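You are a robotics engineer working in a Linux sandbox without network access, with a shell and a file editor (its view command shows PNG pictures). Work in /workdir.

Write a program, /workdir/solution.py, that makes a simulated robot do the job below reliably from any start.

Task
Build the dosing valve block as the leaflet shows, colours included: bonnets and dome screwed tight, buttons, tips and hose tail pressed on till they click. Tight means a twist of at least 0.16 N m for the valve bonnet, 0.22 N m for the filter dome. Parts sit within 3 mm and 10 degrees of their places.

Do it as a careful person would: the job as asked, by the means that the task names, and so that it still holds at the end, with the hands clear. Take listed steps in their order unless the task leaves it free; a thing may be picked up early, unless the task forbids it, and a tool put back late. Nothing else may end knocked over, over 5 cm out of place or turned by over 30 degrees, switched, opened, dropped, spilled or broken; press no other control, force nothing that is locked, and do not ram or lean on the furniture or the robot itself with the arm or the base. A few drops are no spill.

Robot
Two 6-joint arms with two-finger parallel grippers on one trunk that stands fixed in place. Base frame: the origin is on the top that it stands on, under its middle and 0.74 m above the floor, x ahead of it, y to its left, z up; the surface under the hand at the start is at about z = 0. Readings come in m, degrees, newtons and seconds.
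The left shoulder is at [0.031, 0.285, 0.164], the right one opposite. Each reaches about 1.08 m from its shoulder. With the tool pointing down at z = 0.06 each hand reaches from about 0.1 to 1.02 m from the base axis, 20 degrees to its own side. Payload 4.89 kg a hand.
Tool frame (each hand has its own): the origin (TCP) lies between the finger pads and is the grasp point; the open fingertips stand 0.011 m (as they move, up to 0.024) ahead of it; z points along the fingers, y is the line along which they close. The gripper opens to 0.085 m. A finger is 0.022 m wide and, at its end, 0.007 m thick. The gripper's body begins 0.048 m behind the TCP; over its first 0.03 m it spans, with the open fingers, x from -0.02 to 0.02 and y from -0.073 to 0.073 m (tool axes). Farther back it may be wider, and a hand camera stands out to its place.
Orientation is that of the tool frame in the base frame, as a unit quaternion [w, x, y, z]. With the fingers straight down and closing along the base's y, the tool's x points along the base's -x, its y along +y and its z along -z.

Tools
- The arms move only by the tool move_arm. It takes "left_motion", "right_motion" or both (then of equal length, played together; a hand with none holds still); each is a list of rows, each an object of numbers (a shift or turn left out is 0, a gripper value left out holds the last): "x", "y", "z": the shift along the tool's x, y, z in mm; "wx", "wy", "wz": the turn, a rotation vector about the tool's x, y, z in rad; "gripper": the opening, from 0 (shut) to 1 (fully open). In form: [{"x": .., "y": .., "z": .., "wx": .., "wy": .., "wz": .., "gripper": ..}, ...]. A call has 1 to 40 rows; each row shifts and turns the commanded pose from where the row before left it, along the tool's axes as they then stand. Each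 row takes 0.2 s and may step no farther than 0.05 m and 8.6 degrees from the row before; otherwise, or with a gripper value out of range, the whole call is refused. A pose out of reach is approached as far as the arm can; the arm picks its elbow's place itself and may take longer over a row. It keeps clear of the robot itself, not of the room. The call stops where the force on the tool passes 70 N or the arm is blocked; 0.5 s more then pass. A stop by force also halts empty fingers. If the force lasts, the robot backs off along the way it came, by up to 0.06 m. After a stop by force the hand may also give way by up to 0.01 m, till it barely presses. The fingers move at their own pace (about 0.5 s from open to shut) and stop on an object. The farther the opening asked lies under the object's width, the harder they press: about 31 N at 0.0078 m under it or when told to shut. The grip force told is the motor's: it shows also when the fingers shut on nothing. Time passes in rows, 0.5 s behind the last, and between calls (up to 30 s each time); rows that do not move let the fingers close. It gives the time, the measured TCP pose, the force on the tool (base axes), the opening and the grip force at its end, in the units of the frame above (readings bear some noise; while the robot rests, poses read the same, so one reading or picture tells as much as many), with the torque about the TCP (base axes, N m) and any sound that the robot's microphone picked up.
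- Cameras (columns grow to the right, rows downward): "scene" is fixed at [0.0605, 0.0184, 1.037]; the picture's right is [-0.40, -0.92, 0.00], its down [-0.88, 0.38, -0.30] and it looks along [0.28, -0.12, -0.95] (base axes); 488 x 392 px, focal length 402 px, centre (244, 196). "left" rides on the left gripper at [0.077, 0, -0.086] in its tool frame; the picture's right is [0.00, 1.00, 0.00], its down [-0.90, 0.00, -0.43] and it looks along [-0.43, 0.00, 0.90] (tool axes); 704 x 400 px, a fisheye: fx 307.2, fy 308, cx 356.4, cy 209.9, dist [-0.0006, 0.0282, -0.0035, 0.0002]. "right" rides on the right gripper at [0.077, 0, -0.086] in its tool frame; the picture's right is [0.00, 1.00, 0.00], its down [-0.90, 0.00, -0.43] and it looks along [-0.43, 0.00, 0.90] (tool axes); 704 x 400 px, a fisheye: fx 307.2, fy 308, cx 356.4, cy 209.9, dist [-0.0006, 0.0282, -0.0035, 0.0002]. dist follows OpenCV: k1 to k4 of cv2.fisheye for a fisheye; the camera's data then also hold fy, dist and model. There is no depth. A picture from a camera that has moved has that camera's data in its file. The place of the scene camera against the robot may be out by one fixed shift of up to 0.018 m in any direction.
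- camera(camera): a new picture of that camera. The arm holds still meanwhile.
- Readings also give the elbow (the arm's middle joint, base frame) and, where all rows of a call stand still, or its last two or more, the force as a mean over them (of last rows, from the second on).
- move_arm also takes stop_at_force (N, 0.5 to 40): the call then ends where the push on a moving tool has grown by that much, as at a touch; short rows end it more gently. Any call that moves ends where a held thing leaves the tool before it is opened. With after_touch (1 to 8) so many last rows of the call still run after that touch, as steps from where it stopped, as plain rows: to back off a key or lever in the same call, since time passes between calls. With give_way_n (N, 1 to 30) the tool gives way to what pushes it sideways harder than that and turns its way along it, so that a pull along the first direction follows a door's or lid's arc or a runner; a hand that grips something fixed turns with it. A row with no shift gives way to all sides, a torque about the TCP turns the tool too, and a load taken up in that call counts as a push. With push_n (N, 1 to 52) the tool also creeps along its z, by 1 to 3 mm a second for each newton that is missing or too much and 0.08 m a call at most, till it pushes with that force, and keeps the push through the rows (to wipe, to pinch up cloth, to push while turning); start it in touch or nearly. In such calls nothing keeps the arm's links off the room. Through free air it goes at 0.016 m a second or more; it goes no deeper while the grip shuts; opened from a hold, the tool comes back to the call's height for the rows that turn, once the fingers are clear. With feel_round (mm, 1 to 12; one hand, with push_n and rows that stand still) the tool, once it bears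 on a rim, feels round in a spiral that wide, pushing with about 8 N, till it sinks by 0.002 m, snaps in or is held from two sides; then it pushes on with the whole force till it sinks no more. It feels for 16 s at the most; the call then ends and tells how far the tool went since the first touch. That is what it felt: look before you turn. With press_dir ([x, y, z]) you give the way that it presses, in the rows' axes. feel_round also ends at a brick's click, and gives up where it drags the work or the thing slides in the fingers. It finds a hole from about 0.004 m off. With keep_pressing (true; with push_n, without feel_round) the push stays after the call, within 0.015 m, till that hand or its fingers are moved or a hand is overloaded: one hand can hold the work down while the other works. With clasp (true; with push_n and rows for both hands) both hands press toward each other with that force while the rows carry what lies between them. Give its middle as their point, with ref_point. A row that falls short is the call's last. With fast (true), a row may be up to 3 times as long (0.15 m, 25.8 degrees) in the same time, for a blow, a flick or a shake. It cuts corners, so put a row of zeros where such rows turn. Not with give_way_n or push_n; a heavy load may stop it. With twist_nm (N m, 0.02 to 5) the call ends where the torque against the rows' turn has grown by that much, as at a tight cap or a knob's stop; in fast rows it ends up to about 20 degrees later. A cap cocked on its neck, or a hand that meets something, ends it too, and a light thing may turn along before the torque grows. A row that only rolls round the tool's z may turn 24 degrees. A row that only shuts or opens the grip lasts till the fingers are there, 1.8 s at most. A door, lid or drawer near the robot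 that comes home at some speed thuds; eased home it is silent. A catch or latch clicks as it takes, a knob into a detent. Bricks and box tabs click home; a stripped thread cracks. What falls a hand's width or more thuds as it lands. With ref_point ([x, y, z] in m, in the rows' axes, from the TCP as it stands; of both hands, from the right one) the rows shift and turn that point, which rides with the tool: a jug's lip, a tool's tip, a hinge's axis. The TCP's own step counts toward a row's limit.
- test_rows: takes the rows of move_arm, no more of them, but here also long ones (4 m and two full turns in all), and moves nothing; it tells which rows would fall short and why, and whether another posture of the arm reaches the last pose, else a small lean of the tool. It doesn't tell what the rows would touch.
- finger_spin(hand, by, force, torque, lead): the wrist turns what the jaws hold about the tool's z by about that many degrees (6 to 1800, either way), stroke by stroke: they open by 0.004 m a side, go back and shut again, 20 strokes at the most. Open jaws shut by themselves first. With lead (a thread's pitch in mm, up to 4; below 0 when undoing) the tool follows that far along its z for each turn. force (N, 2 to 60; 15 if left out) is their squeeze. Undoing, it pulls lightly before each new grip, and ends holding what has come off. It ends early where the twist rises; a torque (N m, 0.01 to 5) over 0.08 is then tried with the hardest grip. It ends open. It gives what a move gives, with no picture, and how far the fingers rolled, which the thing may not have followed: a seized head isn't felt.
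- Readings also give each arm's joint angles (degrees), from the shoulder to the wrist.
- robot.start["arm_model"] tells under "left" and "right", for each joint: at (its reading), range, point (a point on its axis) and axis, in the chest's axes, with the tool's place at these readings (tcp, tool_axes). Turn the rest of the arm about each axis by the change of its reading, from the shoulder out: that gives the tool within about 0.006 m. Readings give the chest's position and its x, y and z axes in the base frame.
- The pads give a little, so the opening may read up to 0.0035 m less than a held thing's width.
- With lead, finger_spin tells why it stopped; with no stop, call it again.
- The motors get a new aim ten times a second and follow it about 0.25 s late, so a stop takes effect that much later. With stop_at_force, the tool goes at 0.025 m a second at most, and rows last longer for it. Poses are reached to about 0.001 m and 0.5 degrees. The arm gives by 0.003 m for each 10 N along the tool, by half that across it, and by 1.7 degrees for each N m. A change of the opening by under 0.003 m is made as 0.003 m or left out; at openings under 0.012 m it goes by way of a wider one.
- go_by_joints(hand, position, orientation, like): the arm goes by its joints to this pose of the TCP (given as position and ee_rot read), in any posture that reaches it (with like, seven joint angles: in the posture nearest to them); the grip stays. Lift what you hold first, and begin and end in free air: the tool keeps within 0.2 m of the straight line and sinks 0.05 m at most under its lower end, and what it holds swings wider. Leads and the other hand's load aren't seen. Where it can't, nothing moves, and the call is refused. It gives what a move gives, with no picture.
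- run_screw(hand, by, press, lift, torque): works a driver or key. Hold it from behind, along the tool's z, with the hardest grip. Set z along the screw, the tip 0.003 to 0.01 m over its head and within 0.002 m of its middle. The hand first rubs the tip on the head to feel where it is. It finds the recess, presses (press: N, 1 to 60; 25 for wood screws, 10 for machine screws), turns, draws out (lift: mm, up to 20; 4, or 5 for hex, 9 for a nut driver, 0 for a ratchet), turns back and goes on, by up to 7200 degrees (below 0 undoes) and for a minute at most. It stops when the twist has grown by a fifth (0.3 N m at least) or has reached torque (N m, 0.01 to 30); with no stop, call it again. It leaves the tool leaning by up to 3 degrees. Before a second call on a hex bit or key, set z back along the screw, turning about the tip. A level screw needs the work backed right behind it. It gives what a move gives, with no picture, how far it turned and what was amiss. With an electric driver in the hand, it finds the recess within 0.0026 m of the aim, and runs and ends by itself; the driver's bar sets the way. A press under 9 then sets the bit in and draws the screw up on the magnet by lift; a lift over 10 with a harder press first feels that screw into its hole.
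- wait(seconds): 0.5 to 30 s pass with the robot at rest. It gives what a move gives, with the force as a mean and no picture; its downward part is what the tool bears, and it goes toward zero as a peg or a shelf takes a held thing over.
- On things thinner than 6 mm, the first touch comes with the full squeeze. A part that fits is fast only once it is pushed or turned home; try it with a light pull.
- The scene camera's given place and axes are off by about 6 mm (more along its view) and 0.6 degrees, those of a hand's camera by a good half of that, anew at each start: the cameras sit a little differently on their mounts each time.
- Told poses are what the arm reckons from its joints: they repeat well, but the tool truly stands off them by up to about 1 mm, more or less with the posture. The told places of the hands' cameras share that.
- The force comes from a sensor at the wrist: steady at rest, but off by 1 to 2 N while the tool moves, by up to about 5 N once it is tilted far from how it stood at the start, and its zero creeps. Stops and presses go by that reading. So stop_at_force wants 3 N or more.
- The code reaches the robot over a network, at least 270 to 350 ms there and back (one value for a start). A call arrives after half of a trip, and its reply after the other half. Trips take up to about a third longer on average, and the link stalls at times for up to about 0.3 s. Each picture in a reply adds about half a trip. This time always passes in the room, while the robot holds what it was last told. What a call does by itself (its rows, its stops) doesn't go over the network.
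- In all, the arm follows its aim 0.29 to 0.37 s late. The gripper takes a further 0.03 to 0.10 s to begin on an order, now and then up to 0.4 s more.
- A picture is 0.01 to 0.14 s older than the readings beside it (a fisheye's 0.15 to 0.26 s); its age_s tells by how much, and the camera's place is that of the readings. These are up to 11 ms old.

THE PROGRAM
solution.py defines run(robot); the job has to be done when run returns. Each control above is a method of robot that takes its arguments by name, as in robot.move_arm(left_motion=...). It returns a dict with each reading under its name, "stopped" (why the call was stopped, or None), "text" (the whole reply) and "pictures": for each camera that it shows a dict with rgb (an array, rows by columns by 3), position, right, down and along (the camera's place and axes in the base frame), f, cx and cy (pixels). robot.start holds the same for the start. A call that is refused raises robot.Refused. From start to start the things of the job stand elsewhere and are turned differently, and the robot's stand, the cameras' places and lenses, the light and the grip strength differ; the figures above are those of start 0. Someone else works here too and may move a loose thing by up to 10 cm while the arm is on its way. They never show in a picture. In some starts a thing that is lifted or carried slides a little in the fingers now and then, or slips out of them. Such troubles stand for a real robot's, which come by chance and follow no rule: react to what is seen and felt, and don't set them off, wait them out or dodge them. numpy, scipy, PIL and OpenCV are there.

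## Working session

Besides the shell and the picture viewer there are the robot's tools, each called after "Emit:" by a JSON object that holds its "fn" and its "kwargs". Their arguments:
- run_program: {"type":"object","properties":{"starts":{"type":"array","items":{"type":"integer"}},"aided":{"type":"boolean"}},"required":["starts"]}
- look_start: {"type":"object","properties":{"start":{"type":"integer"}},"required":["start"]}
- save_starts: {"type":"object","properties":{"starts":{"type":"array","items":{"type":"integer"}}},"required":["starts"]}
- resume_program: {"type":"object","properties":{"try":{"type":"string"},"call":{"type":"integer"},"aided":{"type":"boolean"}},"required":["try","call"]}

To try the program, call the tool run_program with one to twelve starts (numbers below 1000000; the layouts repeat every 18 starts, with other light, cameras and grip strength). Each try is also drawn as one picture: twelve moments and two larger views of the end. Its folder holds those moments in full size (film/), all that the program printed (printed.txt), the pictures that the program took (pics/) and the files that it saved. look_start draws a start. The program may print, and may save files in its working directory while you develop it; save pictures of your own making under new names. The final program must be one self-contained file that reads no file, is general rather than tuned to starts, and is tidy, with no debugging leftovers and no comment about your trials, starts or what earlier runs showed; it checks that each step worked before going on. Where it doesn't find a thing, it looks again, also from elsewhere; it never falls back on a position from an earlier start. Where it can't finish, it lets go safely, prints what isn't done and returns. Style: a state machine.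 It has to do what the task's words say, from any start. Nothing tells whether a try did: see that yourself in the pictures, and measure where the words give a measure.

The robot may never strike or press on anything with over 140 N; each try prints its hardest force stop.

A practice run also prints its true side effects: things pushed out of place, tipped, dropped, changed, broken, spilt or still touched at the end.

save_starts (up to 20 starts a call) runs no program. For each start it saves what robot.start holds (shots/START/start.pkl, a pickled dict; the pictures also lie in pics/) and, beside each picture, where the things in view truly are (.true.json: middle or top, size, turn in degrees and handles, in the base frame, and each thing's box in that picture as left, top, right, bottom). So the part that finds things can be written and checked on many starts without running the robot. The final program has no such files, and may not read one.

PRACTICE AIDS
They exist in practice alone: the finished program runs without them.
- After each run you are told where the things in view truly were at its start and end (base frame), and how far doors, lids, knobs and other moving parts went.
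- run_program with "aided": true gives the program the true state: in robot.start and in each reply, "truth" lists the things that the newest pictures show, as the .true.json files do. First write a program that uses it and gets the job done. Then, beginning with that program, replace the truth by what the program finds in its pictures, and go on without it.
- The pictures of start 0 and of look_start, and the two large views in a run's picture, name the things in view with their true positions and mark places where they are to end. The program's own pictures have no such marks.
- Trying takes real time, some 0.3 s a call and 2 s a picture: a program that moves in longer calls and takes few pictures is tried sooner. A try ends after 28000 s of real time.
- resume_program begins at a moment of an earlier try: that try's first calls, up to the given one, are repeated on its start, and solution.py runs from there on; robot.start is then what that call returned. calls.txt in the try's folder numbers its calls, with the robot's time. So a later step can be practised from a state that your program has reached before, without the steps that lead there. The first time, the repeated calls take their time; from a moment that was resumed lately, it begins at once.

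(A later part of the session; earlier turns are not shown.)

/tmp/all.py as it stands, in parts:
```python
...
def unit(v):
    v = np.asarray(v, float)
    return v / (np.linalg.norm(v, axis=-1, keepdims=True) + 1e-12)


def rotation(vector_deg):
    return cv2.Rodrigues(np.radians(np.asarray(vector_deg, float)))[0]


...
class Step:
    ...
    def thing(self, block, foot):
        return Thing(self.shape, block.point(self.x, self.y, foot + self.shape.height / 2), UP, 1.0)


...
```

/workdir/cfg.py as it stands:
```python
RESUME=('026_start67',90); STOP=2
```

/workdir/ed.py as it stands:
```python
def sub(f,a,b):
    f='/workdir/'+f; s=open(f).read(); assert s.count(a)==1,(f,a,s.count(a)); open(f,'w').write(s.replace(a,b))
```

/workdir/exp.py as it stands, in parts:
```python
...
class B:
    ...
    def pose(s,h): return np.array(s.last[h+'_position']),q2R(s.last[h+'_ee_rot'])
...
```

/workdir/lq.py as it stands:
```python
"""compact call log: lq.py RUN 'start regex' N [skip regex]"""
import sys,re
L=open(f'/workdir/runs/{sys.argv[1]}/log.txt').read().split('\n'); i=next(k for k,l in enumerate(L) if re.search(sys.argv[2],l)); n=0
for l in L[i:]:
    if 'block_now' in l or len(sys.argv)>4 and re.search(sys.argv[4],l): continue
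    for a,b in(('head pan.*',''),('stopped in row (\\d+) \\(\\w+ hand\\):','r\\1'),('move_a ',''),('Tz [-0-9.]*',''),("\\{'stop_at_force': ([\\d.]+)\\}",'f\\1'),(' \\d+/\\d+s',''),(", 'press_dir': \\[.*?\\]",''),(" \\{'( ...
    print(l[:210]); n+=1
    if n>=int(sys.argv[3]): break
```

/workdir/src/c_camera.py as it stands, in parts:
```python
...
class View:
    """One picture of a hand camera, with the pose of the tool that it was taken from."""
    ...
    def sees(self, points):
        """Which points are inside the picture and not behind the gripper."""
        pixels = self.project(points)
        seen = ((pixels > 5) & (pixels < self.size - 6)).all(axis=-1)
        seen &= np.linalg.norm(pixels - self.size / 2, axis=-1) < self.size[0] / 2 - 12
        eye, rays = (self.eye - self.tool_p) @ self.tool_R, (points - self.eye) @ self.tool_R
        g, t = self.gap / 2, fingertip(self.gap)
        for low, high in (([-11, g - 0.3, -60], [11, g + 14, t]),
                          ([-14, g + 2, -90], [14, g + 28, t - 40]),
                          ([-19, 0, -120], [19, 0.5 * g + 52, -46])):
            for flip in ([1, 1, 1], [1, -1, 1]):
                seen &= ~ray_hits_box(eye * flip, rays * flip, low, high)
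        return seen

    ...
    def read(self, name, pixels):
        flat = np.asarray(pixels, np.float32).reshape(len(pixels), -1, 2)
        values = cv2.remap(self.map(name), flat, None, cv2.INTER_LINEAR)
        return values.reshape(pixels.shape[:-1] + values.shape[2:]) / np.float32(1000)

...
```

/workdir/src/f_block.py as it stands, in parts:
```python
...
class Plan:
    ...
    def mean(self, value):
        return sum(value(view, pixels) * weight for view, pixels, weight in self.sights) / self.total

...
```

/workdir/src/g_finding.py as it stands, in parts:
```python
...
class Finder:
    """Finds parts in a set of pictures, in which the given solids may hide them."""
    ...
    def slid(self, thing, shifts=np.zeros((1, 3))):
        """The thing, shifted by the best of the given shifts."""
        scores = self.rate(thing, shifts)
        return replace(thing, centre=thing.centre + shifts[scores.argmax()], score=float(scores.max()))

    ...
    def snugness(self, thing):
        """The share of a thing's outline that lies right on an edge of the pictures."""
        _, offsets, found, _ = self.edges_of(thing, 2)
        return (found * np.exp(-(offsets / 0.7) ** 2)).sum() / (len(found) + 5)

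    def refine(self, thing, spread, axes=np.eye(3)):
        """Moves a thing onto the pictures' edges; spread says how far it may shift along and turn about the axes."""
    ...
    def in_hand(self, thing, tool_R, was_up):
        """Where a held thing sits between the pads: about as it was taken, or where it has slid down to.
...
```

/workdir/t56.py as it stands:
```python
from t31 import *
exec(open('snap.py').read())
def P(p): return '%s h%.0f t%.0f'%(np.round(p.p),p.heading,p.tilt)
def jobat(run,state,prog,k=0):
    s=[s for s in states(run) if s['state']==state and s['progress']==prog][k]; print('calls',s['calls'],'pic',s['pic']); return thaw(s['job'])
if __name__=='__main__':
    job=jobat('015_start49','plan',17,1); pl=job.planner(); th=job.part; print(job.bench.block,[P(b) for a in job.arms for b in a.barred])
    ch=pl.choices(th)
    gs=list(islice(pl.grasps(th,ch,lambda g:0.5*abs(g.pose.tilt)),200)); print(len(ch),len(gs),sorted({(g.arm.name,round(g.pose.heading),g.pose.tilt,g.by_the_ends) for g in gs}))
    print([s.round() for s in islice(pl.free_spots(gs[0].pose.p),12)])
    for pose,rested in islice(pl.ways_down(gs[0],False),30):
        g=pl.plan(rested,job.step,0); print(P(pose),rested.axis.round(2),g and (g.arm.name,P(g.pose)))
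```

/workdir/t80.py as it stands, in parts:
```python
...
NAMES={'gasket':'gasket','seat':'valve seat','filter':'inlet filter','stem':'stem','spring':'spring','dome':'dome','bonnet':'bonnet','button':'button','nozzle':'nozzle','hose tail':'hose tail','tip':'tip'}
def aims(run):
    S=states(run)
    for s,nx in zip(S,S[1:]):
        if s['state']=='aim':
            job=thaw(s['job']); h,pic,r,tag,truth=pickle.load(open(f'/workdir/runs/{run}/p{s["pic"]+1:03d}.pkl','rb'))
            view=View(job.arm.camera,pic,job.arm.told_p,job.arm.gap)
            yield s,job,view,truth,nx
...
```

```bash
cd /workdir; export OMP_NUM_THREADS=1 OPENBLAS_NUM_THREADS=1; cat > t83.py <<'E'
from t80 import *
import inspect as I
data=[]
for run in sorted(r for r in os.listdir('runs') if r[:3] in('025','026')):
    for s,job,view,truth,nx in aims(run):
        arm=job.arm; held=job.held
        if held.shape is GASKET: continue
        c=[t for t in (truth or []) if NAMES[held.shape.name] in t['name'] and 'centre' in t]
        if not c: continue
        tr=min((1000*np.array(t['centre']) for t in c),key=lambda p:np.linalg.norm(p-held.centre))
        if np.linalg.norm(tr-held.centre)>4: continue
        data.append((run,s['calls'],job.bench,view,held,arm.R,arm.R@job.grasp.pose.R[2],tr))
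print(len(data))
src=open('src/c_camera.py').read()
def margin(m):
    d=dict(globals()); exec(src.replace('g - 0.3, -60',f'g - {m}, -60'),d); View.sees=d['View'].sees
def old(F,thing,R,up): return F.in_hand(thing,R,up)
def new(self,thing,tool_R,was_up,pen=0.25,along=0.0,nudge=1.6):
    swing = 0.01 if thing.shape is SPRING else 1
    ray=unit(thing.centre-self.views[0].eye)
    shifts = np.vstack([np.outer(np.arange(-14, 5, 0.8), unit(up)) for up in (UP, UP + was_up, was_up)])
    nudges = np.outer(np.arange(-nudge,nudge+.1,.4),np.cross(ray,tool_R[:,1]))
    turned = [replace(thing, axis=rotation(angle * swing * tool_R[:, 1]) @ thing.axis) for angle in range(-24, 25, 6)]
    swung = max((self.slid(guess, shifts) for guess in turned), key=lambda guess: guess.score)
    matches = [(self.refine(thing, [1, 0.3, 0.5, 0.5, swing, 0.5], tool_R), 0),
               (self.refine(self.slid(thing,nudges), [1, 0.3, 0.5, 0.5, swing, 0.5], tool_R), 0.1),
               (self.refine(self.slid(thing, shifts), [1, 0.3, 1, 0.5, swing, 0.5], tool_R), pen),
               (self.refine(swung, [2, 0.3, 2, 0.5, 6 * swing, 0.5], tool_R), 0.6)]
    return max(matches, key=lambda m: m[0].score + 2 * self.snugness(m[0]) - m[1]-along*np.linalg.norm(m[0].centre-thing.centre)/thing.shape.reach)[0]
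def ev(name,f):
    out=[]
    for slide in (0,5):
        E=[];bad=[]
        for k,(run,call,b,v,held,R,up,tr) in enumerate(data):
            if slide and k%3: continue
            v.maps={}
            prior=replace(held,centre=held.centre+slide*(UP if k%2 else up))
            r=f(Finder(b,[v]),prior,R,up); e=np.linalg.norm((r.centre-tr)@R[:,[0,2]]); E.append(e); v.maps={}
            if e>2.8: bad.append('%s%.0f'%(held.shape.name[:4],e))
        out.append('mean %.2f bad %d/%d %s'%(np.mean(E),len(bad),len(E),' '.join(bad[:14])))
    print(name,' || '.join(out),flush=True)
margin(0.3); ev('old',old)
margin(1.0); ev('m1',old); ev('m1 nudge',new); ev('m1 nudge along',lambda *a:new(*a,along=0.6))
margin(1.5); ev('m1.5 nudge',new)
E
time python t83.py
```

```text
377
old mean 0.86 bad 7/377 tip8 spri3 seat4 spri3 tip5 tip4 tip6 || mean 1.29 bad 14/126 tip5 spri5 tip5 spri4 seat4 spri3 spri5 seat8 tip6 hose5 tip7 spri5 tip5 tip4
m1 mean 0.82 bad 4/377 spri3 spri3 spri3 spri4 || mean 1.32 bad 16/126 tip5 spri5 tip5 spri4 seat4 spri3 spri3 spri3 seat8 tip6 spri4 hose5 tip7 spri5
m1 nudge mean 0.80 bad 3/377 spri3 spri3 spri4 || mean 1.81 bad 33/126 stem4 tip4 tip4 tip5 spri4 tip5 spri4 tip4 seat4 spri3 spri3 tip4 stem4 tip4
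m1 nudge along mean 0.79 bad 0/377  || mean 2.03 bad 41/126 stem4 tip4 tip4 tip5 spri5 tip5 spri4 tip4 seat4 spri3 spri5 tip4 seat5 stem4
m1.5 nudge mean 0.79 bad 1/377 seat3 || mean 1.75 bad 32/126 stem4 tip4 tip4 tip5 spri4 tip5 spri4 tip4 seat4 spri3 spri3 tip4 stem4 spri4
real	1m54.990s
user	1m40.646s
sys	0m15.337s
```

```bash
cd /workdir; python - <<'E'
from ed import sub
sub('src/c_camera.py','g - 0.3, -60','g - 1, -60')
E
python lq.py 026_start68 '== choose purple tip' 60 'test_r|camera| pic |g 85|g 84' | cut -c1-150; echo; python lq.py 026_start74 '== choose dome' 40 'test_r|camera| pic |g 85|g 84' | cut -c1-150
```

```text
== choose purple tip (right) 
== inspect purple tip (right) 
 examine purple tip [182.9 -266.8 7.2] l90.3 h-66 s1.23 snug 0.65 n3 
== plan purple tip (right) 
 NO PLAN 
== clear purple tip (right)
== shove purple tip (right)
#525 r [171.2 -248. 160.7] F [-1.3 -1.7 -0.4] g 0.0/24 
#526 r [186. -287.3 77. ] F [-0.4 -1.2 -0.1] g 0.0/24 
#528 r [186.3 -286.4 32.4] F [-0.9 -1. 0.3] g 0.0/25 f4.5 
#529 r [186.9 -272.9 32.7] F [-0.5 -0.6 -0.3] g 0.0/24 f4.5 r7 TOUCH 
#530 r [187.2 -272.9 77.7] F [-0.8 -0.8 -0.8] g 0.0/24 
== inspect purple tip (right)
#532 r [187.2 -272.9 77.7] F [-0.6 -0.7 -0.6] g 0.0/25 
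#536 TEST right hand would fall short: row 3, 4, 5 (row 3: the arm would meet the robot's body; short by 0.002 m and 6.0 degrees; another posture of t
#537 TEST right hand would fall short: row 4, 5 (row 4: the arm would meet the robot's body; short by 0.002 m and 9.0 degrees; no clear posture reache
#538 TEST right hand would fall short: row 4, 5, 6, 7 (row 4: the arm would meet the robot's body; short by 0.001 m and 9.0 degrees; another posture o
#542 TEST right hand would fall short: row 1, 2, 3, 4, 5, 6 (row 1: the arm would meet the robot's body; short by 0.121 m and 0.0 degrees; another pos
#543 TEST right hand would fall short: row 1, 2, 3 (row 1: the arm would meet the robot's body; short by 0.068 m and 0.0 degrees; another posture of t
 examine purple tip [184.5 -259.1 7.1] l91.2 h-57 s1.17 snug 0.57 n3 
== plan purple tip (right)
 NO PLAN 
== clear purple tip (right)
== shove purple tip (right)
#549 r [172.2 -236.9 160.2] F [-1.1 -0.9 -0.3] g 0.0/34 
#550 r [192.3 -276.5 81.7] F [-1.1 -0.7 1. ] g 0.0/34 
#552 r [191.8 -276.3 36.8] F [-0.3 -1.3 1.1] g 0.0/34 f4.5 
#553 r [190.8 -242.5 37.2] F [-0.7 -1.8 1.1] g 0.0/34 f4.5 
#554 r [190.1 -242.5 81.1] F [-0.8 -0.3 -0.2] g 0.0/33 
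== inspect purple tip (right)
#556 r [190.1 -242.5 81.1] F [-0.5 -0.2 -0.5] g 0.0/34 
 examine purple tip [176.3 -244.6 7. ] l89.9 h-42 s1.19 snug 0.62 n3 
== plan purple tip (right)
 right [168.5 -237.5 27. ] h-42 t-35.0 open 25 > [216.5 -140.3 35.8] h-30 t-34.9 STAGED 
== approach purple tip (right)
#569 r [177.9 -223.6 72.2] F [-1.6 -0.3 -0.4] g 25.5/0 
#570 r [168.2 -237.5 71.7] F [-1.2 0. 1.1] g 25.5/0 
 follow purple tip [176.3 -244.8 7. ] l89.9 h-43 s1.23 d[0. -0.1 0. ] snug 0.66 
== pick purple tip (right)
#573 r [168.6 -237.1 26.8] F [-1.5 -1. 0.6] g 25.2/0 f4.5 
#574 r [168.6 -237.1 26.8] F [-1.6 -0.9 0.7] g 14.0/42 
#575 r [168.3 -237.9 72.4] F [-1. -1.2 0.2] g 14.0/42 
== carry purple tip (right)
#577 r [216.1 -140.4 57.7] F [-1.5 -1.1 1.6] g 14.0/42 
== aim purple tip (right)
 in_hand tip d[-1.1 0.2 -0.2] turn[0. 0.3 0. ] s0.59 snug 0.47 
== set_down purple tip (right)
#579 r [216.4 -140.2 39.7] F [-1.3 -1.2 1. ] g 14.0/41 f4.5 
#580 r [216.5 -140. 35.5] F [-0.5 -0.4 1.6] g 14.0/42 f3.5 r6 TOUCH 
#581 r [216.5 -140.1 35.4] F [-0.4 -0.7 0.8] g 21.6/0 
#582 r [216.2 -140.2 85.4] F [-0.8 -0.4 0.1] g 21.6/0 
== inspect purple tip (right)
#584 r [216.2 -140.2 85.4] F [-1.2 -0.3 -0.1] g 21.6/0 
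 examine purple tip [225.1 -145.9 16. ] l90.0 h-31 s1.36 snug 0.62 n3 
== plan purple tip (right)
 right [236.3 -152.6 33.9] h-31 t50.0 open 25 > [355.8 -185.2 86.1] h0 t-40.0 
== approach purple tip (right)
#596 r [216.8 -140.3 78.6] F [-1.9 -0.7 0.1] g 26.0/0 
#597 r [236.4 -152.3 79. ] F [1.2 2.7 1.8] g 26.0/0 
 follow purple tip [225. -146. 16.] l90.0 h-31 s1.07 d[-0.1 -0. 0. ] snug 0.59 

== choose dome (left) 
== inspect dome (left) 
 examine black dome [434.5 255.4 36.4] l0.0 h160 s1.24 snug 0.55 n2 
== plan dome (left) 
 left [434.5 255.4 61.8] h0 t0.0 open 51 > [424.4 -4.9 108.8] h0 t0.0 
== approach dome (left) 
#265 l [431.8 250.2 107.5] F [0.4 -0.8 -0.9] g 50.4/0 
#266 l [435.4 255.4 107.8] F [0.2 -0.4 -0.6] g 50.4/0 
 follow black dome [434.8 254.2 36.4] l0.0 h136 s0.00 d[0.3 -1.2 0. ] snug 0.03 
== inspect dome (left) {'doubt': 1, 'setback': 1}
#270 l [435.5 255.4 107.9] F [0.1 -0.5 -0.5] g 50.4/0 
 examine None 
== choose dome (left) {'doubt': 1, 'setback': 2}
== search dome (left) {'doubt': 1, 'setback': 2}
 survey 
 black dome [367.5 217.3 36.4] l0.0 h-4 s0.65 
== choose dome (left) {'doubt': 1, 'setback': 2, 'search': 1}
== inspect dome (left) {'doubt': 1, 'setback': 2, 'search': 1}
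 examine black dome [367.5 217.3 36.4] l0.0 h145 s1.32 snug 0.55 n2 
== plan dome (left) {'doubt': 1, 'setback': 2, 'search': 1}
 left [367.5 217.3 61.8] h0 t0.0 open 51 > [424.4 -4.9 108.8] h0 t0.0 
== approach dome (left) {'doubt': 1, 'setback': 2, 'search': 1}
#294 l [364.9 211.9 107.2] F [0.3 -0.5 -0.5] g 50.4/0 
#295 l [368.1 217.3 107.6] F [0.5 -0.5 -0.9] g 50.4/0 
 follow black dome [367.4 217.1 36.3] l0.0 h-173 s0.00 d[-0.1 -0.2 -0. ] snug 0.69 
== pick dome (left) {'doubt': 1, 'setback': 2, 'search': 1}
#298 l [368.2 217.4 62.3] F [0.6 -0.2 -0.5] g 50.4/0 f4.5 
#299 l [368.3 217.5 62.6] F [0.6 -0.1 -0.2] g 38.9/31 
#300 l [367.9 217.5 107.9] F [0.3 -0.1 -0.8] g 38.9/32 
== carry dome (left) {'doubt': 1, 'setback': 2, 'search': 1}
#302 l [425.8 -4.5 170.4] F [0.1 -0.2 -0.5] g 38.9/31 
== aim dome (left) {'doubt': 1, 'setback': 2, 'search': 1}
 in_hand dome d[-0.1 0.1 0.1] turn[0. -0.4 0. ] s1.28 snug 0.54 
== insert dome (left) {'doubt': 1, 'setback': 2, 'search': 1}
#304 l [425.9 -4.5 153.5] F [0.4 0. -0.5] g 38.9/31 f4.5 
#305 l [424.8 -5.1 106.2] F [0.5 -0.1 -0.1] g 38.9/31 f4.5 r20 TOUCH 
== screw dome (left) {'doubt': 1, 'setback': 2, 'search': 1, 'insert': 1}
#306 l [424.8 -5. 106.1] F [0.2 -0.1 -0.2] g 48.8/0 
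#307 l [425.9 -5.2 105.9] F [0. -0.2 -0.5] g 48.8/0 f4.5 
#308 l [425.8 -5. 106.1] F [0.7 3.3 -0.3] g 38.9/32 
```

```bash
cd /workdir; : > cfg.py; cp devsol.py solution.py; du -sh runs; df -h /workdir | tail -1
```

```text
9.8G	runs
/dev/vda        252G   12G   70G  14% /
```

Emit:
{"fn": "run_program", "kwargs": {"starts": [112,115,116,118,119,120,121,122,123,103,104,113], "aided": true}}

```text
start 112: the program ran to its end; ended at 1451 s after 601 calls; force stops 0; side effects: none; picture: runs/030_start112/film.png
truly, at the start (base frame, m): valve seat middle [0.305, 0.215, 0.016], turned -90.0 degrees; blue valve stem middle [0.355, 0.226, 0.045], turned 158.0 degrees; valve spring middle [0.463, 0.27, 0.019], turned -105.0 degrees; white nozzle middle [0.426, 0.229, 0.027], turned 38.0 degrees; valve seat middle [0.135, -0.209, 0.007], turned 128.0 degrees; red valve stem middle [0.465, -0.205, 0.045], turned -90.0 degrees; valve spring middle [0.465, -0.275, 0.019], turned -90.0 degrees; black nozzle middle [0.385, -0.205, 0.027], turned -90.0 degrees; inlet filter middle [0.168, -0.042, 0.021], turned 160.0 degrees; bowl gasket middle [0.255, -0.065, 0.019], turned -90.0 degrees; valve bonnet middle [0.553, 0.309, 0.02], turned 13.0 degrees; blue valve button middle [0.275, 0.305, 0.017], turned -90.0 degrees; yellow metering tip middle [0.255, 0.145, 0.026], turned -90.0 degrees; valve bonnet middle [0.365, -0.295, 0.035], turned -90.0 degrees; red valve button middle [0.275, -0.295, 0.017], turned -90.0 degrees; purple metering tip middle [0.223, -0.208, 0.016], turned -118.0 degrees
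truly, at the end (base frame, m): blue valve stem middle [0.424, 0.005, 0.079], turned 157.0 degrees; white nozzle middle [0.372, 0.006, 0.044], turned 38.0 degrees; black nozzle middle [0.373, -0.085, 0.044], turned -82.0 degrees; inlet filter middle [0.425, 0.095, 0.074], turned 160.0 degrees; bowl gasket middle [0.424, 0.095, 0.045], turned -14.0 degrees; valve bonnet middle [0.424, -0.085, 0.071], turned -41.0 degrees; blue valve button middle [0.424, 0.005, 0.114], turned -90.0 degrees; yellow metering tip middle [0.372, 0.006, 0.066], turned -114.0 degrees; valve bonnet middle [0.424, 0.005, 0.071], turned -82.0 degrees; red valve button middle [0.423, -0.085, 0.114], turned -90.0 degrees; purple metering tip middle [0.373, -0.086, 0.066], turned 135.0 degrees; filter dome middle [0.424, 0.095, 0.076], turned -96.0 degrees; hose tail middle [0.372, 0.095, 0.054], turned -89.0 degrees; orange team shirt middle [0.404, -0.557, 0.05], its own corners (two of the hem, then the upper outer ends) [[0.486, -0.578, 0.002], [0.452, -0.562, 0.001], [0.502, -0.465, 0.011], [0.47, -0.513, 0.001]], the middle of its top edge [0.387, -0.572, 0.1], 12% lying open; table football ball middle [0.385, 0.455, 0.022], turned 90.0 degrees
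done 18 t1451 cpu55 0:check 0:check

start 115: the program ran to its end; ended at 1597 s after 673 calls; force stops 0; side effects: none; picture: runs/030_start115/film.png
truly, at the start (base frame, m): valve seat middle [0.255, 0.115, 0.016], turned -90.0 degrees; blue valve stem middle [0.444, -0.094, 0.045], turned -158.0 degrees; valve spring middle [0.427, 0.132, 0.019], turned -105.0 degrees; white nozzle middle [0.311, 0.147, 0.027], turned 21.0 degrees; valve seat middle [0.276, -0.277, 0.016], turned -179.0 degrees; red valve stem middle [0.415, -0.305, 0.045], turned -90.0 degrees; valve spring middle [0.415, -0.375, 0.019], turned -90.0 degrees; black nozzle middle [0.335, -0.305, 0.027], turned -90.0 degrees; inlet filter middle [0.151, -0.163, 0.03], turned 172.0 degrees; bowl gasket middle [0.205, -0.165, 0.019], turned -90.0 degrees; valve bonnet middle [0.498, 0.149, 0.019], turned -64.0 degrees; blue valve button middle [0.225, 0.205, 0.017], turned -90.0 degrees; yellow metering tip middle [0.205, 0.045, 0.026], turned -90.0 degrees; valve bonnet middle [0.315, -0.395, 0.035], turned -90.0 degrees; red valve button middle [0.225, -0.395, 0.017], turned -90.0 degrees; purple metering tip middle [0.131, -0.119, 0.007], turned -158.0 degrees
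truly, at the end (base frame, m): blue valve stem middle [0.375, -0.095, 0.079], turned -158.0 degrees; white nozzle middle [0.323, -0.095, 0.044], turned 9.0 degrees; black nozzle middle [0.323, -0.185, 0.044], turned -90.0 degrees; inlet filter middle [0.374, -0.004, 0.074], turned 172.0 degrees; bowl gasket middle [0.374, -0.004, 0.045], turned -14.0 degrees; valve bonnet middle [0.375, -0.185, 0.071], turned -4.0 degrees; blue valve button middle [0.375, -0.095, 0.114], turned -90.0 degrees; yellow metering tip middle [0.323, -0.095, 0.066], turned -89.0 degrees; valve bonnet middle [0.375, -0.095, 0.071], turned -82.0 degrees; red valve button middle [0.375, -0.185, 0.114], turned -90.0 degrees; purple metering tip middle [0.323, -0.185, 0.066], turned 99.0 degrees; filter dome middle [0.374, -0.005, 0.076], turned -100.0 degrees; hose tail middle [0.322, -0.005, 0.054], turned -90.0 degrees; orange team shirt middle [0.354, -0.657, 0.05], its own corners (two of the hem, then the upper outer ends) [[0.436, -0.678, 0.002], [0.402, -0.662, 0.001], [0.452, -0.565, 0.011], [0.42, -0.613, 0.001]], the middle of its top edge [0.337, -0.672, 0.1], 12% lying open; table football ball middle [0.335, 0.355, 0.022], turned 90.0 degrees
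done 18 t1597 cpu89 13:approach 13:inspect 13:search 13:carry 17:plan 17:shove

start 116: the program ran to its end; ended at 1470 s after 604 calls; force stops 0; side effects: none; picture: runs/030_start116/film.png
truly, at the start (base frame, m): valve seat middle [0.255, 0.215, 0.016], turned -90.0 degrees; blue valve stem middle [0.361, 0.198, 0.045], turned 32.0 degrees; valve spring middle [0.316, 0.262, 0.019], turned -109.0 degrees; white nozzle middle [0.32, 0.188, 0.027], turned -16.0 degrees; valve seat middle [0.266, 0.009, 0.016], turned -16.0 degrees; red valve stem middle [0.415, -0.205, 0.045], turned -90.0 degrees; valve spring middle [0.415, -0.275, 0.019], turned -90.0 degrees; black nozzle middle [0.335, -0.205, 0.027], turned -90.0 degrees; inlet filter middle [0.266, -0.09, 0.03], turned 26.0 degrees; bowl gasket middle [0.205, -0.065, 0.019], turned -90.0 degrees; valve bonnet middle [0.456, 0.244, 0.028], turned -63.0 degrees; blue valve button middle [0.225, 0.305, 0.017], turned -90.0 degrees; yellow metering tip middle [0.205, 0.145, 0.026], turned -90.0 degrees; valve bonnet middle [0.315, -0.295, 0.035], turned -90.0 degrees; red valve button middle [0.225, -0.295, 0.017], turned -90.0 degrees; purple metering tip middle [0.128, -0.037, 0.007], turned -13.0 degrees
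truly, at the end (base frame, m): blue valve stem middle [0.374, 0.004, 0.079], turned 32.0 degrees; white nozzle middle [0.323, 0.005, 0.044], turned -17.0 degrees; red valve stem middle [0.373, -0.085, 0.079], turned -90.0 degrees; black nozzle middle [0.322, -0.084, 0.044], turned -90.0 degrees; inlet filter middle [0.374, 0.094, 0.074], turned 27.0 degrees; bowl gasket middle [0.375, 0.095, 0.045], turned 0.0 degrees; valve bonnet middle [0.374, -0.085, 0.071], turned -71.0 degrees; blue valve button middle [0.374, 0.004, 0.114], turned -75.0 degrees; yellow metering tip middle [0.323, 0.005, 0.066], turned -90.0 degrees; valve bonnet middle [0.374, 0.005, 0.071], turned -81.0 degrees; red valve button middle [0.373, -0.085, 0.114], turned -90.0 degrees; purple metering tip middle [0.322, -0.084, 0.066], turned -168.0 degrees; filter dome middle [0.374, 0.095, 0.076], turned -96.0 degrees; hose tail middle [0.322, 0.095, 0.054], turned -90.0 degrees; orange team shirt middle [0.354, -0.557, 0.05], its own corners (two of the hem, then the upper outer ends) [[0.436, -0.578, 0.002], [0.402, -0.562, 0.001], [0.452, -0.465, 0.011], [0.42, -0.513, 0.001]], the middle of its top edge [0.337, -0.572, 0.1], 12% lying open; table football ball middle [0.335, 0.455, 0.022], turned 90.0 degrees
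done 18 t1470 cpu51 0:pick 6:check

start 118: the program ran to its end; ended at 1356 s after 548 calls; force stops 0; side effects: none; picture: runs/030_start118/film.png
truly, at the start (base frame, m): valve seat middle [0.305, 0.215, 0.016], turned -90.0 degrees; blue valve stem middle [0.492, 0.086, 0.045], turned -128.0 degrees; valve spring middle [0.372, 0.196, 0.019], turned -159.0 degrees; white nozzle middle [0.555, 0.3, 0.018], turned 137.0 degrees; valve seat middle [0.124, -0.217, 0.007], turned -159.0 degrees; red valve stem middle [0.465, -0.205, 0.045], turned -90.0 degrees; valve spring middle [0.465, -0.275, 0.019], turned -90.0 degrees; black nozzle middle [0.385, -0.205, 0.027], turned -90.0 degrees; inlet filter middle [0.245, -0.239, 0.03], turned 87.0 degrees; bowl gasket middle [0.255, -0.065, 0.019], turned -90.0 degrees; valve bonnet middle [0.402, 0.276, 0.029], turned -124.0 degrees; blue valve button middle [0.275, 0.305, 0.017], turned -90.0 degrees; yellow metering tip middle [0.255, 0.145, 0.026], turned -90.0 degrees; valve bonnet middle [0.365, -0.295, 0.035], turned -90.0 degrees; red valve button middle [0.275, -0.295, 0.017], turned -90.0 degrees; purple metering tip middle [0.232, -0.172, 0.016], turned 110.0 degrees
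truly, at the end (base frame, m): blue valve stem middle [0.424, 0.005, 0.079], turned -128.0 degrees; white nozzle middle [0.372, 0.005, 0.044], turned 137.0 degrees; black nozzle middle [0.373, -0.085, 0.044], turned -90.0 degrees; inlet filter middle [0.424, 0.095, 0.074], turned 87.0 degrees; bowl gasket middle [0.425, 0.096, 0.045], turned -15.0 degrees; valve bonnet middle [0.424, -0.085, 0.071], turned -12.0 degrees; blue valve button middle [0.424, 0.005, 0.114], turned -90.0 degrees; yellow metering tip middle [0.372, 0.005, 0.066], turned -90.0 degrees; valve bonnet middle [0.424, 0.005, 0.071], turned -83.0 degrees; red valve button middle [0.424, -0.085, 0.114], turned -90.0 degrees; purple metering tip middle [0.373, -0.085, 0.066], turned -171.0 degrees; filter dome middle [0.424, 0.095, 0.076], turned -97.0 degrees; hose tail middle [0.372, 0.095, 0.054], turned -90.0 degrees; orange team shirt middle [0.404, -0.557, 0.05], its own corners (two of the hem, then the upper outer ends) [[0.486, -0.578, 0.002], [0.452, -0.562, 0.001], [0.502, -0.465, 0.011], [0.47, -0.513, 0.001]], the middle of its top edge [0.387, -0.572, 0.1], 12% lying open
done 18 t1356 cpu38

start 119: the program ran to its end; ended at 1594 s after 663 calls; force stops 0; side effects: none; picture: runs/030_start119/film.png
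truly, at the start (base frame, m): valve seat middle [0.305, 0.115, 0.016], turned -90.0 degrees; blue valve stem middle [0.415, 0.084, 0.045], turned -55.0 degrees; valve spring middle [0.489, 0.135, 0.019], turned 37.0 degrees; white nozzle middle [0.542, 0.199, 0.018], turned -31.0 degrees; valve seat middle [0.276, -0.342, 0.016], turned -36.0 degrees; red valve stem middle [0.465, -0.305, 0.045], turned -90.0 degrees; valve spring middle [0.465, -0.375, 0.019], turned -90.0 degrees; black nozzle middle [0.385, -0.305, 0.027], turned -90.0 degrees; inlet filter middle [0.173, -0.166, 0.01], turned 91.0 degrees; bowl gasket middle [0.255, -0.165, 0.019], turned -90.0 degrees; valve bonnet middle [0.381, 0.147, 0.029], turned 1.0 degrees; blue valve button middle [0.275, 0.205, 0.017], turned -90.0 degrees; yellow metering tip middle [0.255, 0.045, 0.026], turned -90.0 degrees; valve bonnet middle [0.365, -0.395, 0.035], turned -90.0 degrees; red valve button middle [0.275, -0.395, 0.017], turned -90.0 degrees; purple metering tip middle [0.185, -0.22, 0.008], turned 166.0 degrees
truly, at the end (base frame, m): blue valve stem middle [0.425, -0.096, 0.079], turned -56.0 degrees; white nozzle middle [0.373, -0.095, 0.044], turned -23.0 degrees; black nozzle middle [0.373, -0.185, 0.044], turned -89.0 degrees; inlet filter middle [0.425, -0.005, 0.074], turned 24.0 degrees; bowl gasket middle [0.425, -0.005, 0.045], turned 0.0 degrees; valve bonnet middle [0.425, -0.185, 0.071], turned 116.0 degrees; blue valve button middle [0.425, -0.096, 0.114], turned -100.0 degrees; yellow metering tip middle [0.373, -0.095, 0.066], turned -89.0 degrees; valve bonnet middle [0.425, -0.095, 0.071], turned -82.0 degrees; red valve button middle [0.424, -0.185, 0.114], turned -102.0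 degrees; purple metering tip middle [0.373, -0.185, 0.066], turned 174.0 degrees; filter dome middle [0.425, -0.005, 0.076], turned -100.0 degrees; hose tail middle [0.373, -0.005, 0.054], turned -90.0 degrees; orange team shirt middle [0.404, -0.657, 0.05], its own corners (two of the hem, then the upper outer ends) [[0.486, -0.678, 0.002], [0.452, -0.662, 0.001], [0.502, -0.565, 0.011], [0.47, -0.613, 0.001]], the middle of its top edge [0.387, -0.672, 0.1], 12% lying open; table football ball middle [0.385, 0.355, 0.022], turned 90.0 degrees
done 18 t1594 cpu75 0:pick 17:plan 17:shove 17:plan 17:shove 17:approach 17:approach

start 120: the program ran to its end; ended at 2143 s after 953 calls; force stops 0; side effects: none; picture: runs/030_start120/film.png
truly, at the start (base frame, m): valve seat middle [0.305, 0.115, 0.016], turned -90.0 degrees; blue valve stem middle [0.534, 0.135, 0.036], turned 159.0 degrees; valve spring middle [0.477, 0.132, 0.019], turned 64.0 degrees; white nozzle middle [0.361, 0.115, 0.027], turned 139.0 degrees; valve seat middle [0.199, -0.315, 0.016], turned 96.0 degrees; red valve stem middle [0.465, -0.305, 0.045], turned -90.0 degrees; valve spring middle [0.465, -0.375, 0.019], turned -90.0 degrees; black nozzle middle [0.385, -0.305, 0.027], turned -90.0 degrees; inlet filter middle [0.33, -0.275, 0.03], turned -58.0 degrees; bowl gasket middle [0.255, -0.165, 0.019], turned -90.0 degrees; valve bonnet middle [0.539, 0.199, 0.02], turned 50.0 degrees; blue valve button middle [0.275, 0.205, 0.017], turned -90.0 degrees; yellow metering tip middle [0.255, 0.045, 0.026], turned -90.0 degrees; valve bonnet middle [0.365, -0.395, 0.035], turned -90.0 degrees; red valve button middle [0.275, -0.395, 0.017], turned -90.0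 degrees; purple metering tip middle [0.21, -0.281, 0.016], turned 167.0 degrees
truly, at the end (base frame, m): blue valve stem middle [0.425, -0.095, 0.079], turned 159.0 degrees; white nozzle middle [0.373, -0.095, 0.044], turned 140.0 degrees; black nozzle middle [0.373, -0.185, 0.044], turned -90.0 degrees; inlet filter middle [0.425, -0.005, 0.074], turned -58.0 degrees; bowl gasket middle [0.425, -0.004, 0.045], turned -14.0 degrees; valve bonnet middle [0.425, -0.185, 0.071], turned -140.0 degrees; blue valve button middle [0.425, -0.095, 0.114], turned -90.0 degrees; yellow metering tip middle [0.373, -0.095, 0.066], turned -91.0 degrees; valve bonnet middle [0.425, -0.095, 0.071], turned -83.0 degrees; red valve button middle [0.424, -0.185, 0.114], turned -90.0 degrees; purple metering tip middle [0.256, -0.164, 0.016], turned -120.0 degrees; filter dome middle [0.425, -0.005, 0.076], turned -99.0 degrees; hose tail middle [0.373, -0.005, 0.054], turned -90.0 degrees; orange team shirt middle [0.404, -0.657, 0.05], its own corners (two of the hem, then the upper outer ends) [[0.486, -0.678, 0.002], [0.452, -0.662, 0.001], [0.502, -0.565, 0.011], [0.47, -0.613, 0.001]], the middle of its top edge [0.387, -0.672, 0.1], 12% lying open; table football ball middle [0.385, 0.355, 0.022], turned 90.0 degrees
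Not done: purple tip (right)
done 17 t2143 cpu141 17:pick 17:pick 17:pick 17:pick 17:pick 17:pick 17:pick 17:pick 17:pick 17:pick 17:pick 17:pick 17:pick 17:pick

start 121: the program ran to its end; ended at 364 s after 171 calls; force stops 0; side effects: none; picture: runs/030_start121/film.png
truly, at the start (base frame, m): valve seat middle [0.255, 0.115, 0.016], turned -90.0 degrees; blue valve stem middle [0.442, -0.076, 0.045], turned 150.0 degrees; valve spring middle [0.436, 0.197, 0.019], turned 61.0 degrees; white nozzle middle [0.31, 0.092, 0.027], turned 144.0 degrees; valve seat middle [0.278, -0.336, 0.016], turned -155.0 degrees; red valve stem middle [0.415, -0.305, 0.045], turned -90.0 degrees; valve spring middle [0.415, -0.375, 0.019], turned -90.0 degrees; black nozzle middle [0.335, -0.305, 0.027], turned -90.0 degrees; inlet filter middle [0.268, -0.083, 0.03], turned 158.0 degrees; bowl gasket middle [0.205, -0.165, 0.019], turned -90.0 degrees; valve bonnet middle [0.34, 0.178, 0.029], turned 35.0 degrees; blue valve button middle [0.225, 0.205, 0.017], turned -90.0 degrees; yellow metering tip middle [0.205, 0.045, 0.026], turned -90.0 degrees; valve bonnet middle [0.315, -0.395, 0.035], turned -90.0 degrees; red valve button middle [0.225, -0.395, 0.017], turned -90.0 degrees; filter dome middle [0.385, 0.255, 0.037], turned -90.0 degrees
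truly, at the end (base frame, m): valve seat middle [0.255, 0.115, 0.016], turned -90.0 degrees; blue valve stem middle [0.442, -0.076, 0.045], turned 150.0 degrees; valve spring middle [0.436, 0.197, 0.019], turned 61.0 degrees; white nozzle middle [0.31, 0.092, 0.027], turned 144.0 degrees; valve seat middle [0.278, -0.336, 0.016], turned -155.0 degrees; red valve stem middle [0.415, -0.305, 0.045], turned -90.0 degrees; valve spring middle [0.415, -0.375, 0.019], turned -90.0 degrees; black nozzle middle [0.335, -0.305, 0.027], turned -90.0 degrees; inlet filter middle [0.268, -0.083, 0.03], turned 158.0 degrees; bowl gasket middle [0.205, -0.165, 0.019], turned -90.0 degrees; valve bonnet middle [0.34, 0.178, 0.029], turned 35.0 degrees; blue valve button middle [0.225, 0.205, 0.017], turned -90.0 degrees; yellow metering tip middle [0.205, 0.045, 0.026], turned -90.0 degrees; valve bonnet middle [0.315, -0.395, 0.035], turned -90.0 degrees; red valve button middle [0.225, -0.395, 0.017], turned -90.0 degrees; purple metering tip middle [0.128, -0.317, 0.007], turned -166.0 degrees
Not done: gasket (left), seat (middle), seat (right), filter (left), blue stem (middle), red stem (right), spring (middle), spring (right), dome (left), bonnet (middle), bonnet (right), blue button (middle), red button (right), white nozzle (middle), black nozzle (right), hose tail (left), yellow tip (middle), purple tip (right)
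done 0 t364 cpu56 0:plan 0:shove 0:plan 0:shove 0:plan 0:shove 0:plan 0:shove 0:plan 0:shove 0:plan 0:shove 0:plan 0:shove

start 122: the program ran to its end; ended at 1473 s after 619 calls; force stops 0; side effects: none; picture: runs/030_start122/film.png
truly, at the start (base frame, m): valve seat middle [0.305, 0.115, 0.016], turned -90.0 degrees; blue valve stem middle [0.529, 0.151, 0.036], turned 79.0 degrees; valve spring middle [0.368, 0.126, 0.019], turned -114.0 degrees; white nozzle middle [0.537, 0.193, 0.018], turned -99.0 degrees; valve seat middle [0.25, -0.103, 0.016], turned 55.0 degrees; red valve stem middle [0.465, -0.305, 0.045], turned -90.0 degrees; valve spring middle [0.465, -0.375, 0.019], turned -90.0 degrees; black nozzle middle [0.385, -0.305, 0.027], turned -90.0 degrees; inlet filter middle [0.152, -0.201, 0.021], turned 78.0 degrees; bowl gasket middle [0.255, -0.165, 0.019], turned -90.0 degrees; valve bonnet middle [0.428, 0.106, 0.028], turned -37.0 degrees; blue valve button middle [0.275, 0.205, 0.017], turned -90.0 degrees; yellow metering tip middle [0.255, 0.045, 0.026], turned -90.0 degrees; valve bonnet middle [0.365, -0.395, 0.035], turned -90.0 degrees; red valve button middle [0.275, -0.395, 0.017], turned -90.0 degrees; purple metering tip middle [0.183, -0.267, 0.007], turned -65.0 degrees
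truly, at the end (base frame, m): blue valve stem middle [0.424, -0.095, 0.079], turned 78.0 degrees; white nozzle middle [0.373, -0.095, 0.044], turned -99.0 degrees; black nozzle middle [0.372, -0.185, 0.044], turned -90.0 degrees; inlet filter middle [0.425, -0.005, 0.074], turned 78.0 degrees; bowl gasket middle [0.424, -0.004, 0.045], turned -15.0 degrees; valve bonnet middle [0.424, -0.185, 0.071], turned 33.0 degrees; blue valve button middle [0.424, -0.095, 0.114], turned -90.0 degrees; yellow metering tip middle [0.373, -0.095, 0.066], turned -85.0 degrees; valve bonnet middle [0.424, -0.095, 0.071], turned -81.0 degrees; red valve button middle [0.425, -0.185, 0.114], turned -90.0 degrees; purple metering tip middle [0.372, -0.185, 0.066], turned 118.0 degrees; filter dome middle [0.424, -0.005, 0.076], turned -99.0 degrees; hose tail middle [0.372, -0.005, 0.054], turned -89.0 degrees; orange team shirt middle [0.404, -0.657, 0.05], its own corners (two of the hem, then the upper outer ends) [[0.486, -0.678, 0.002], [0.452, -0.662, 0.001], [0.502, -0.565, 0.011], [0.47, -0.613, 0.001]], the middle of its top edge [0.387, -0.672, 0.1], 12% lying open; table football ball middle [0.385, 0.355, 0.022], turned 90.0 degrees
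done 18 t1473 cpu63 17:plan 17:shove 17:plan 17:shove

start 123: the program ran to its end; ended at 1398 s after 586 calls; force stops 0; side effects: none; picture: runs/030_start123/film.png
truly, at the start (base frame, m): valve seat middle [0.305, 0.115, 0.016], turned -90.0 degrees; blue valve stem middle [0.537, 0.16, 0.036], turned -4.0 degrees; valve spring middle [0.45, 0.109, 0.019], turned 56.0 degrees; white nozzle middle [0.49, 0.185, 0.027], turned 27.0 degrees; valve seat middle [0.08, -0.264, 0.007], turned 151.0 degrees; red valve stem middle [0.465, -0.305, 0.045], turned -90.0 degrees; valve spring middle [0.465, -0.375, 0.019], turned -90.0 degrees; black nozzle middle [0.385, -0.305, 0.027], turned -90.0 degrees; inlet filter middle [0.203, -0.092, 0.03], turned -127.0 degrees; bowl gasket middle [0.255, -0.165, 0.019], turned -90.0 degrees; valve bonnet middle [0.394, 0.153, 0.029], turned 48.0 degrees; blue valve button middle [0.275, 0.205, 0.017], turned -90.0 degrees; yellow metering tip middle [0.255, 0.045, 0.026], turned -90.0 degrees; valve bonnet middle [0.365, -0.395, 0.035], turned -90.0 degrees; red valve button middle [0.275, -0.395, 0.017], turned -90.0 degrees; purple metering tip middle [0.297, -0.334, 0.016], turned -38.0 degrees
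truly, at the end (base frame, m): blue valve stem middle [0.425, -0.096, 0.079], turned -4.0 degrees; white nozzle middle [0.373, -0.096, 0.044], turned 26.0 degrees; black nozzle middle [0.373, -0.186, 0.044], turned -91.0 degrees; inlet filter middle [0.425, -0.005, 0.074], turned -127.0 degrees; bowl gasket middle [0.424, -0.006, 0.045], turned -165.0 degrees; valve bonnet middle [0.425, -0.185, 0.071], turned 172.0 degrees; blue valve button middle [0.425, -0.096, 0.114], turned -90.0 degrees; yellow metering tip middle [0.373, -0.096, 0.066], turned -90.0 degrees; valve bonnet middle [0.424, -0.095, 0.071], turned -97.0 degrees; red valve button middle [0.425, -0.185, 0.114], turned -90.0 degrees; purple metering tip middle [0.373, -0.186, 0.066], turned 174.0 degrees; filter dome middle [0.424, -0.005, 0.076], turned -99.0 degrees; hose tail middle [0.372, -0.005, 0.054], turned -90.0 degrees; orange team shirt middle [0.404, -0.657, 0.05], its own corners (two of the hem, then the upper outer ends) [[0.486, -0.678, 0.002], [0.452, -0.662, 0.001], [0.502, -0.565, 0.011], [0.47, -0.613, 0.001]], the middle of its top edge [0.387, -0.672, 0.1], 12% lying open; table football ball middle [0.385, 0.355, 0.022], turned 90.0 degrees
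done 18 t1398 cpu51 7:inspect 7:search 7:search 7:inspect 7:search

start 103: the program ran to its end; ended at 1338 s after 564 calls; force stops 0; side effects: none; picture: runs/030_start103/film.png
truly, at the start (base frame, m): valve seat middle [0.255, 0.115, 0.016], turned -90.0 degrees; blue valve stem middle [0.442, -0.076, 0.045], turned 150.0 degrees; valve spring middle [0.436, 0.197, 0.019], turned 61.0 degrees; white nozzle middle [0.31, 0.092, 0.027], turned 144.0 degrees; valve seat middle [0.278, -0.336, 0.016], turned -155.0 degrees; red valve stem middle [0.415, -0.305, 0.045], turned -90.0 degrees; valve spring middle [0.415, -0.375, 0.019], turned -90.0 degrees; black nozzle middle [0.335, -0.305, 0.027], turned -90.0 degrees; inlet filter middle [0.268, -0.083, 0.03], turned 158.0 degrees; bowl gasket middle [0.205, -0.165, 0.019], turned -90.0 degrees; valve bonnet middle [0.34, 0.178, 0.029], turned 35.0 degrees; blue valve button middle [0.225, 0.205, 0.017], turned -90.0 degrees; yellow metering tip middle [0.205, 0.045, 0.026], turned -90.0 degrees; valve bonnet middle [0.315, -0.395, 0.035], turned -90.0 degrees; red valve button middle [0.225, -0.395, 0.017], turned -90.0 degrees; purple metering tip middle [0.128, -0.317, 0.007], turned -166.0 degrees
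truly, at the end (base frame, m): blue valve stem middle [0.374, -0.095, 0.079], turned 151.0 degrees; white nozzle middle [0.323, -0.095, 0.044], turned 141.0 degrees; black nozzle middle [0.322, -0.185, 0.044], turned -92.0 degrees; inlet filter middle [0.374, -0.005, 0.074], turned 159.0 degrees; bowl gasket middle [0.374, -0.005, 0.045], turned -165.0 degrees; valve bonnet middle [0.374, -0.185, 0.071], turned -67.0 degrees; blue valve button middle [0.374, -0.095, 0.114], turned -78.0 degrees; yellow metering tip middle [0.323, -0.095, 0.066], turned -90.0 degrees; valve bonnet middle [0.374, -0.095, 0.071], turned -83.0 degrees; red valve button middle [0.374, -0.185, 0.114], turned -90.0 degrees; purple metering tip middle [0.322, -0.185, 0.066], turned 154.0 degrees; filter dome middle [0.374, -0.005, 0.076], turned -102.0 degrees; hose tail middle [0.322, -0.005, 0.054], turned -90.0 degrees; orange team shirt middle [0.354, -0.657, 0.05], its own corners (two of the hem, then the upper outer ends) [[0.436, -0.678, 0.002], [0.402, -0.662, 0.001], [0.452, -0.565, 0.011], [0.42, -0.613, 0.001]], the middle of its top edge [0.337, -0.672, 0.1], 12% lying open; table football ball middle [0.335, 0.355, 0.022], turned 90.0 degrees
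done 18 t1338 cpu46

start 104: the program ran to its end; ended at 1726 s after 725 calls; force stops 0; side effects: none; picture: runs/030_start104/film.png
truly, at the start (base frame, m): valve seat middle [0.305, 0.115, 0.016], turned -90.0 degrees; blue valve stem middle [0.529, 0.151, 0.036], turned 79.0 degrees; valve spring middle [0.368, 0.126, 0.019], turned -114.0 degrees; white nozzle middle [0.537, 0.193, 0.018], turned -99.0 degrees; valve seat middle [0.25, -0.103, 0.016], turned 55.0 degrees; red valve stem middle [0.465, -0.305, 0.045], turned -90.0 degrees; valve spring middle [0.465, -0.375, 0.019], turned -90.0 degrees; black nozzle middle [0.385, -0.305, 0.027], turned -90.0 degrees; inlet filter middle [0.152, -0.201, 0.021], turned 78.0 degrees; bowl gasket middle [0.255, -0.165, 0.019], turned -90.0 degrees; valve bonnet middle [0.428, 0.106, 0.028], turned -37.0 degrees; blue valve button middle [0.275, 0.205, 0.017], turned -90.0 degrees; yellow metering tip middle [0.255, 0.045, 0.026], turned -90.0 degrees; valve bonnet middle [0.365, -0.395, 0.035], turned -90.0 degrees; red valve button middle [0.275, -0.395, 0.017], turned -90.0 degrees; purple metering tip middle [0.183, -0.267, 0.007], turned -65.0 degrees
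truly, at the end (base frame, m): blue valve stem middle [0.425, -0.095, 0.079], turned 79.0 degrees; white nozzle middle [0.373, -0.095, 0.044], turned -98.0 degrees; black nozzle middle [0.373, -0.185, 0.044], turned -91.0 degrees; inlet filter middle [0.425, -0.005, 0.074], turned 78.0 degrees; bowl gasket middle [0.424, -0.005, 0.045], turned -164.0 degrees; valve bonnet middle [0.425, -0.185, 0.071], turned -12.0 degrees; blue valve button middle [0.425, -0.095, 0.114], turned -89.0 degrees; yellow metering tip middle [0.373, -0.095, 0.066], turned -90.0 degrees; valve bonnet middle [0.425, -0.095, 0.071], turned -83.0 degrees; red valve button middle [0.425, -0.185, 0.114], turned -90.0 degrees; purple metering tip middle [0.373, -0.185, 0.066], turned 171.0 degrees; filter dome middle [0.424, -0.005, 0.076], turned -99.0 degrees; hose tail middle [0.372, -0.005, 0.054], turned -90.0 degrees; orange team shirt middle [0.404, -0.657, 0.05], its own corners (two of the hem, then the upper outer ends) [[0.486, -0.678, 0.002], [0.452, -0.662, 0.001], [0.502, -0.565, 0.011], [0.47, -0.613, 0.001]], the middle of its top edge [0.387, -0.672, 0.1], 12% lying open; table football ball middle [0.385, 0.355, 0.022], turned 90.0 degrees
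done 18 t1726 cpu72 2:check 2:check 10:approach 10:plan 10:shove 10:plan 10:shove 10:plan 10:shove 17:plan 17:shove

start 113: the program ran to its end; ended at 1527 s after 645 calls; force stops 0; side effects: none; picture: runs/030_start113/film.png
truly, at the start (base frame, m): valve seat middle [0.305, 0.115, 0.016], turned -90.0 degrees; blue valve stem middle [0.491, -0.075, 0.045], turned 40.0 degrees; valve spring middle [0.497, 0.083, 0.019], turned -153.0 degrees; white nozzle middle [0.419, 0.206, 0.027], turned 165.0 degrees; valve seat middle [0.196, -0.22, 0.016], turned 63.0 degrees; red valve stem middle [0.465, -0.305, 0.045], turned -90.0 degrees; valve spring middle [0.465, -0.375, 0.019], turned -90.0 degrees; black nozzle middle [0.385, -0.305, 0.027], turned -90.0 degrees; inlet filter middle [0.321, -0.235, 0.03], turned -167.0 degrees; bowl gasket middle [0.255, -0.165, 0.019], turned -90.0 degrees; valve bonnet middle [0.553, 0.174, 0.02], turned -123.0 degrees; blue valve button middle [0.275, 0.205, 0.017], turned -90.0 degrees; yellow metering tip middle [0.255, 0.045, 0.026], turned -90.0 degrees; valve bonnet middle [0.365, -0.395, 0.035], turned -90.0 degrees; red valve button middle [0.275, -0.395, 0.017], turned -90.0 degrees; purple metering tip middle [0.179, -0.138, 0.007], turned 138.0 degrees
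truly, at the end (base frame, m): blue valve stem middle [0.425, -0.095, 0.079], turned 40.0 degrees; white nozzle middle [0.373, -0.095, 0.044], turned 165.0 degrees; black nozzle middle [0.373, -0.185, 0.044], turned -92.0 degrees; inlet filter middle [0.425, -0.005, 0.074], turned -167.0 degrees; bowl gasket middle [0.424, -0.004, 0.045], turned -15.0 degrees; valve bonnet middle [0.425, -0.185, 0.071], turned 59.0 degrees; blue valve button middle [0.425, -0.095, 0.114], turned -90.0 degrees; yellow metering tip middle [0.373, -0.095, 0.066], turned -90.0 degrees; valve bonnet middle [0.425, -0.095, 0.071], turned -83.0 degrees; red valve button middle [0.424, -0.185, 0.114], turned -90.0 degrees; purple metering tip middle [0.373, -0.185, 0.066], turned -96.0 degrees; filter dome middle [0.424, -0.005, 0.076], turned -102.0 degrees; hose tail middle [0.372, -0.005, 0.054], turned -91.0 degrees; orange team shirt middle [0.404, -0.657, 0.05], its own corners (two of the hem, then the upper outer ends) [[0.486, -0.678, 0.002], [0.452, -0.662, 0.001], [0.502, -0.565, 0.011], [0.47, -0.613, 0.001]], the middle of its top edge [0.387, -0.672, 0.1], 12% lying open; table football ball middle [0.385, 0.355, 0.022], turned 90.0 degrees
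done 18 t1527 cpu68 0:check 0:check 7:inspect 7:search
```

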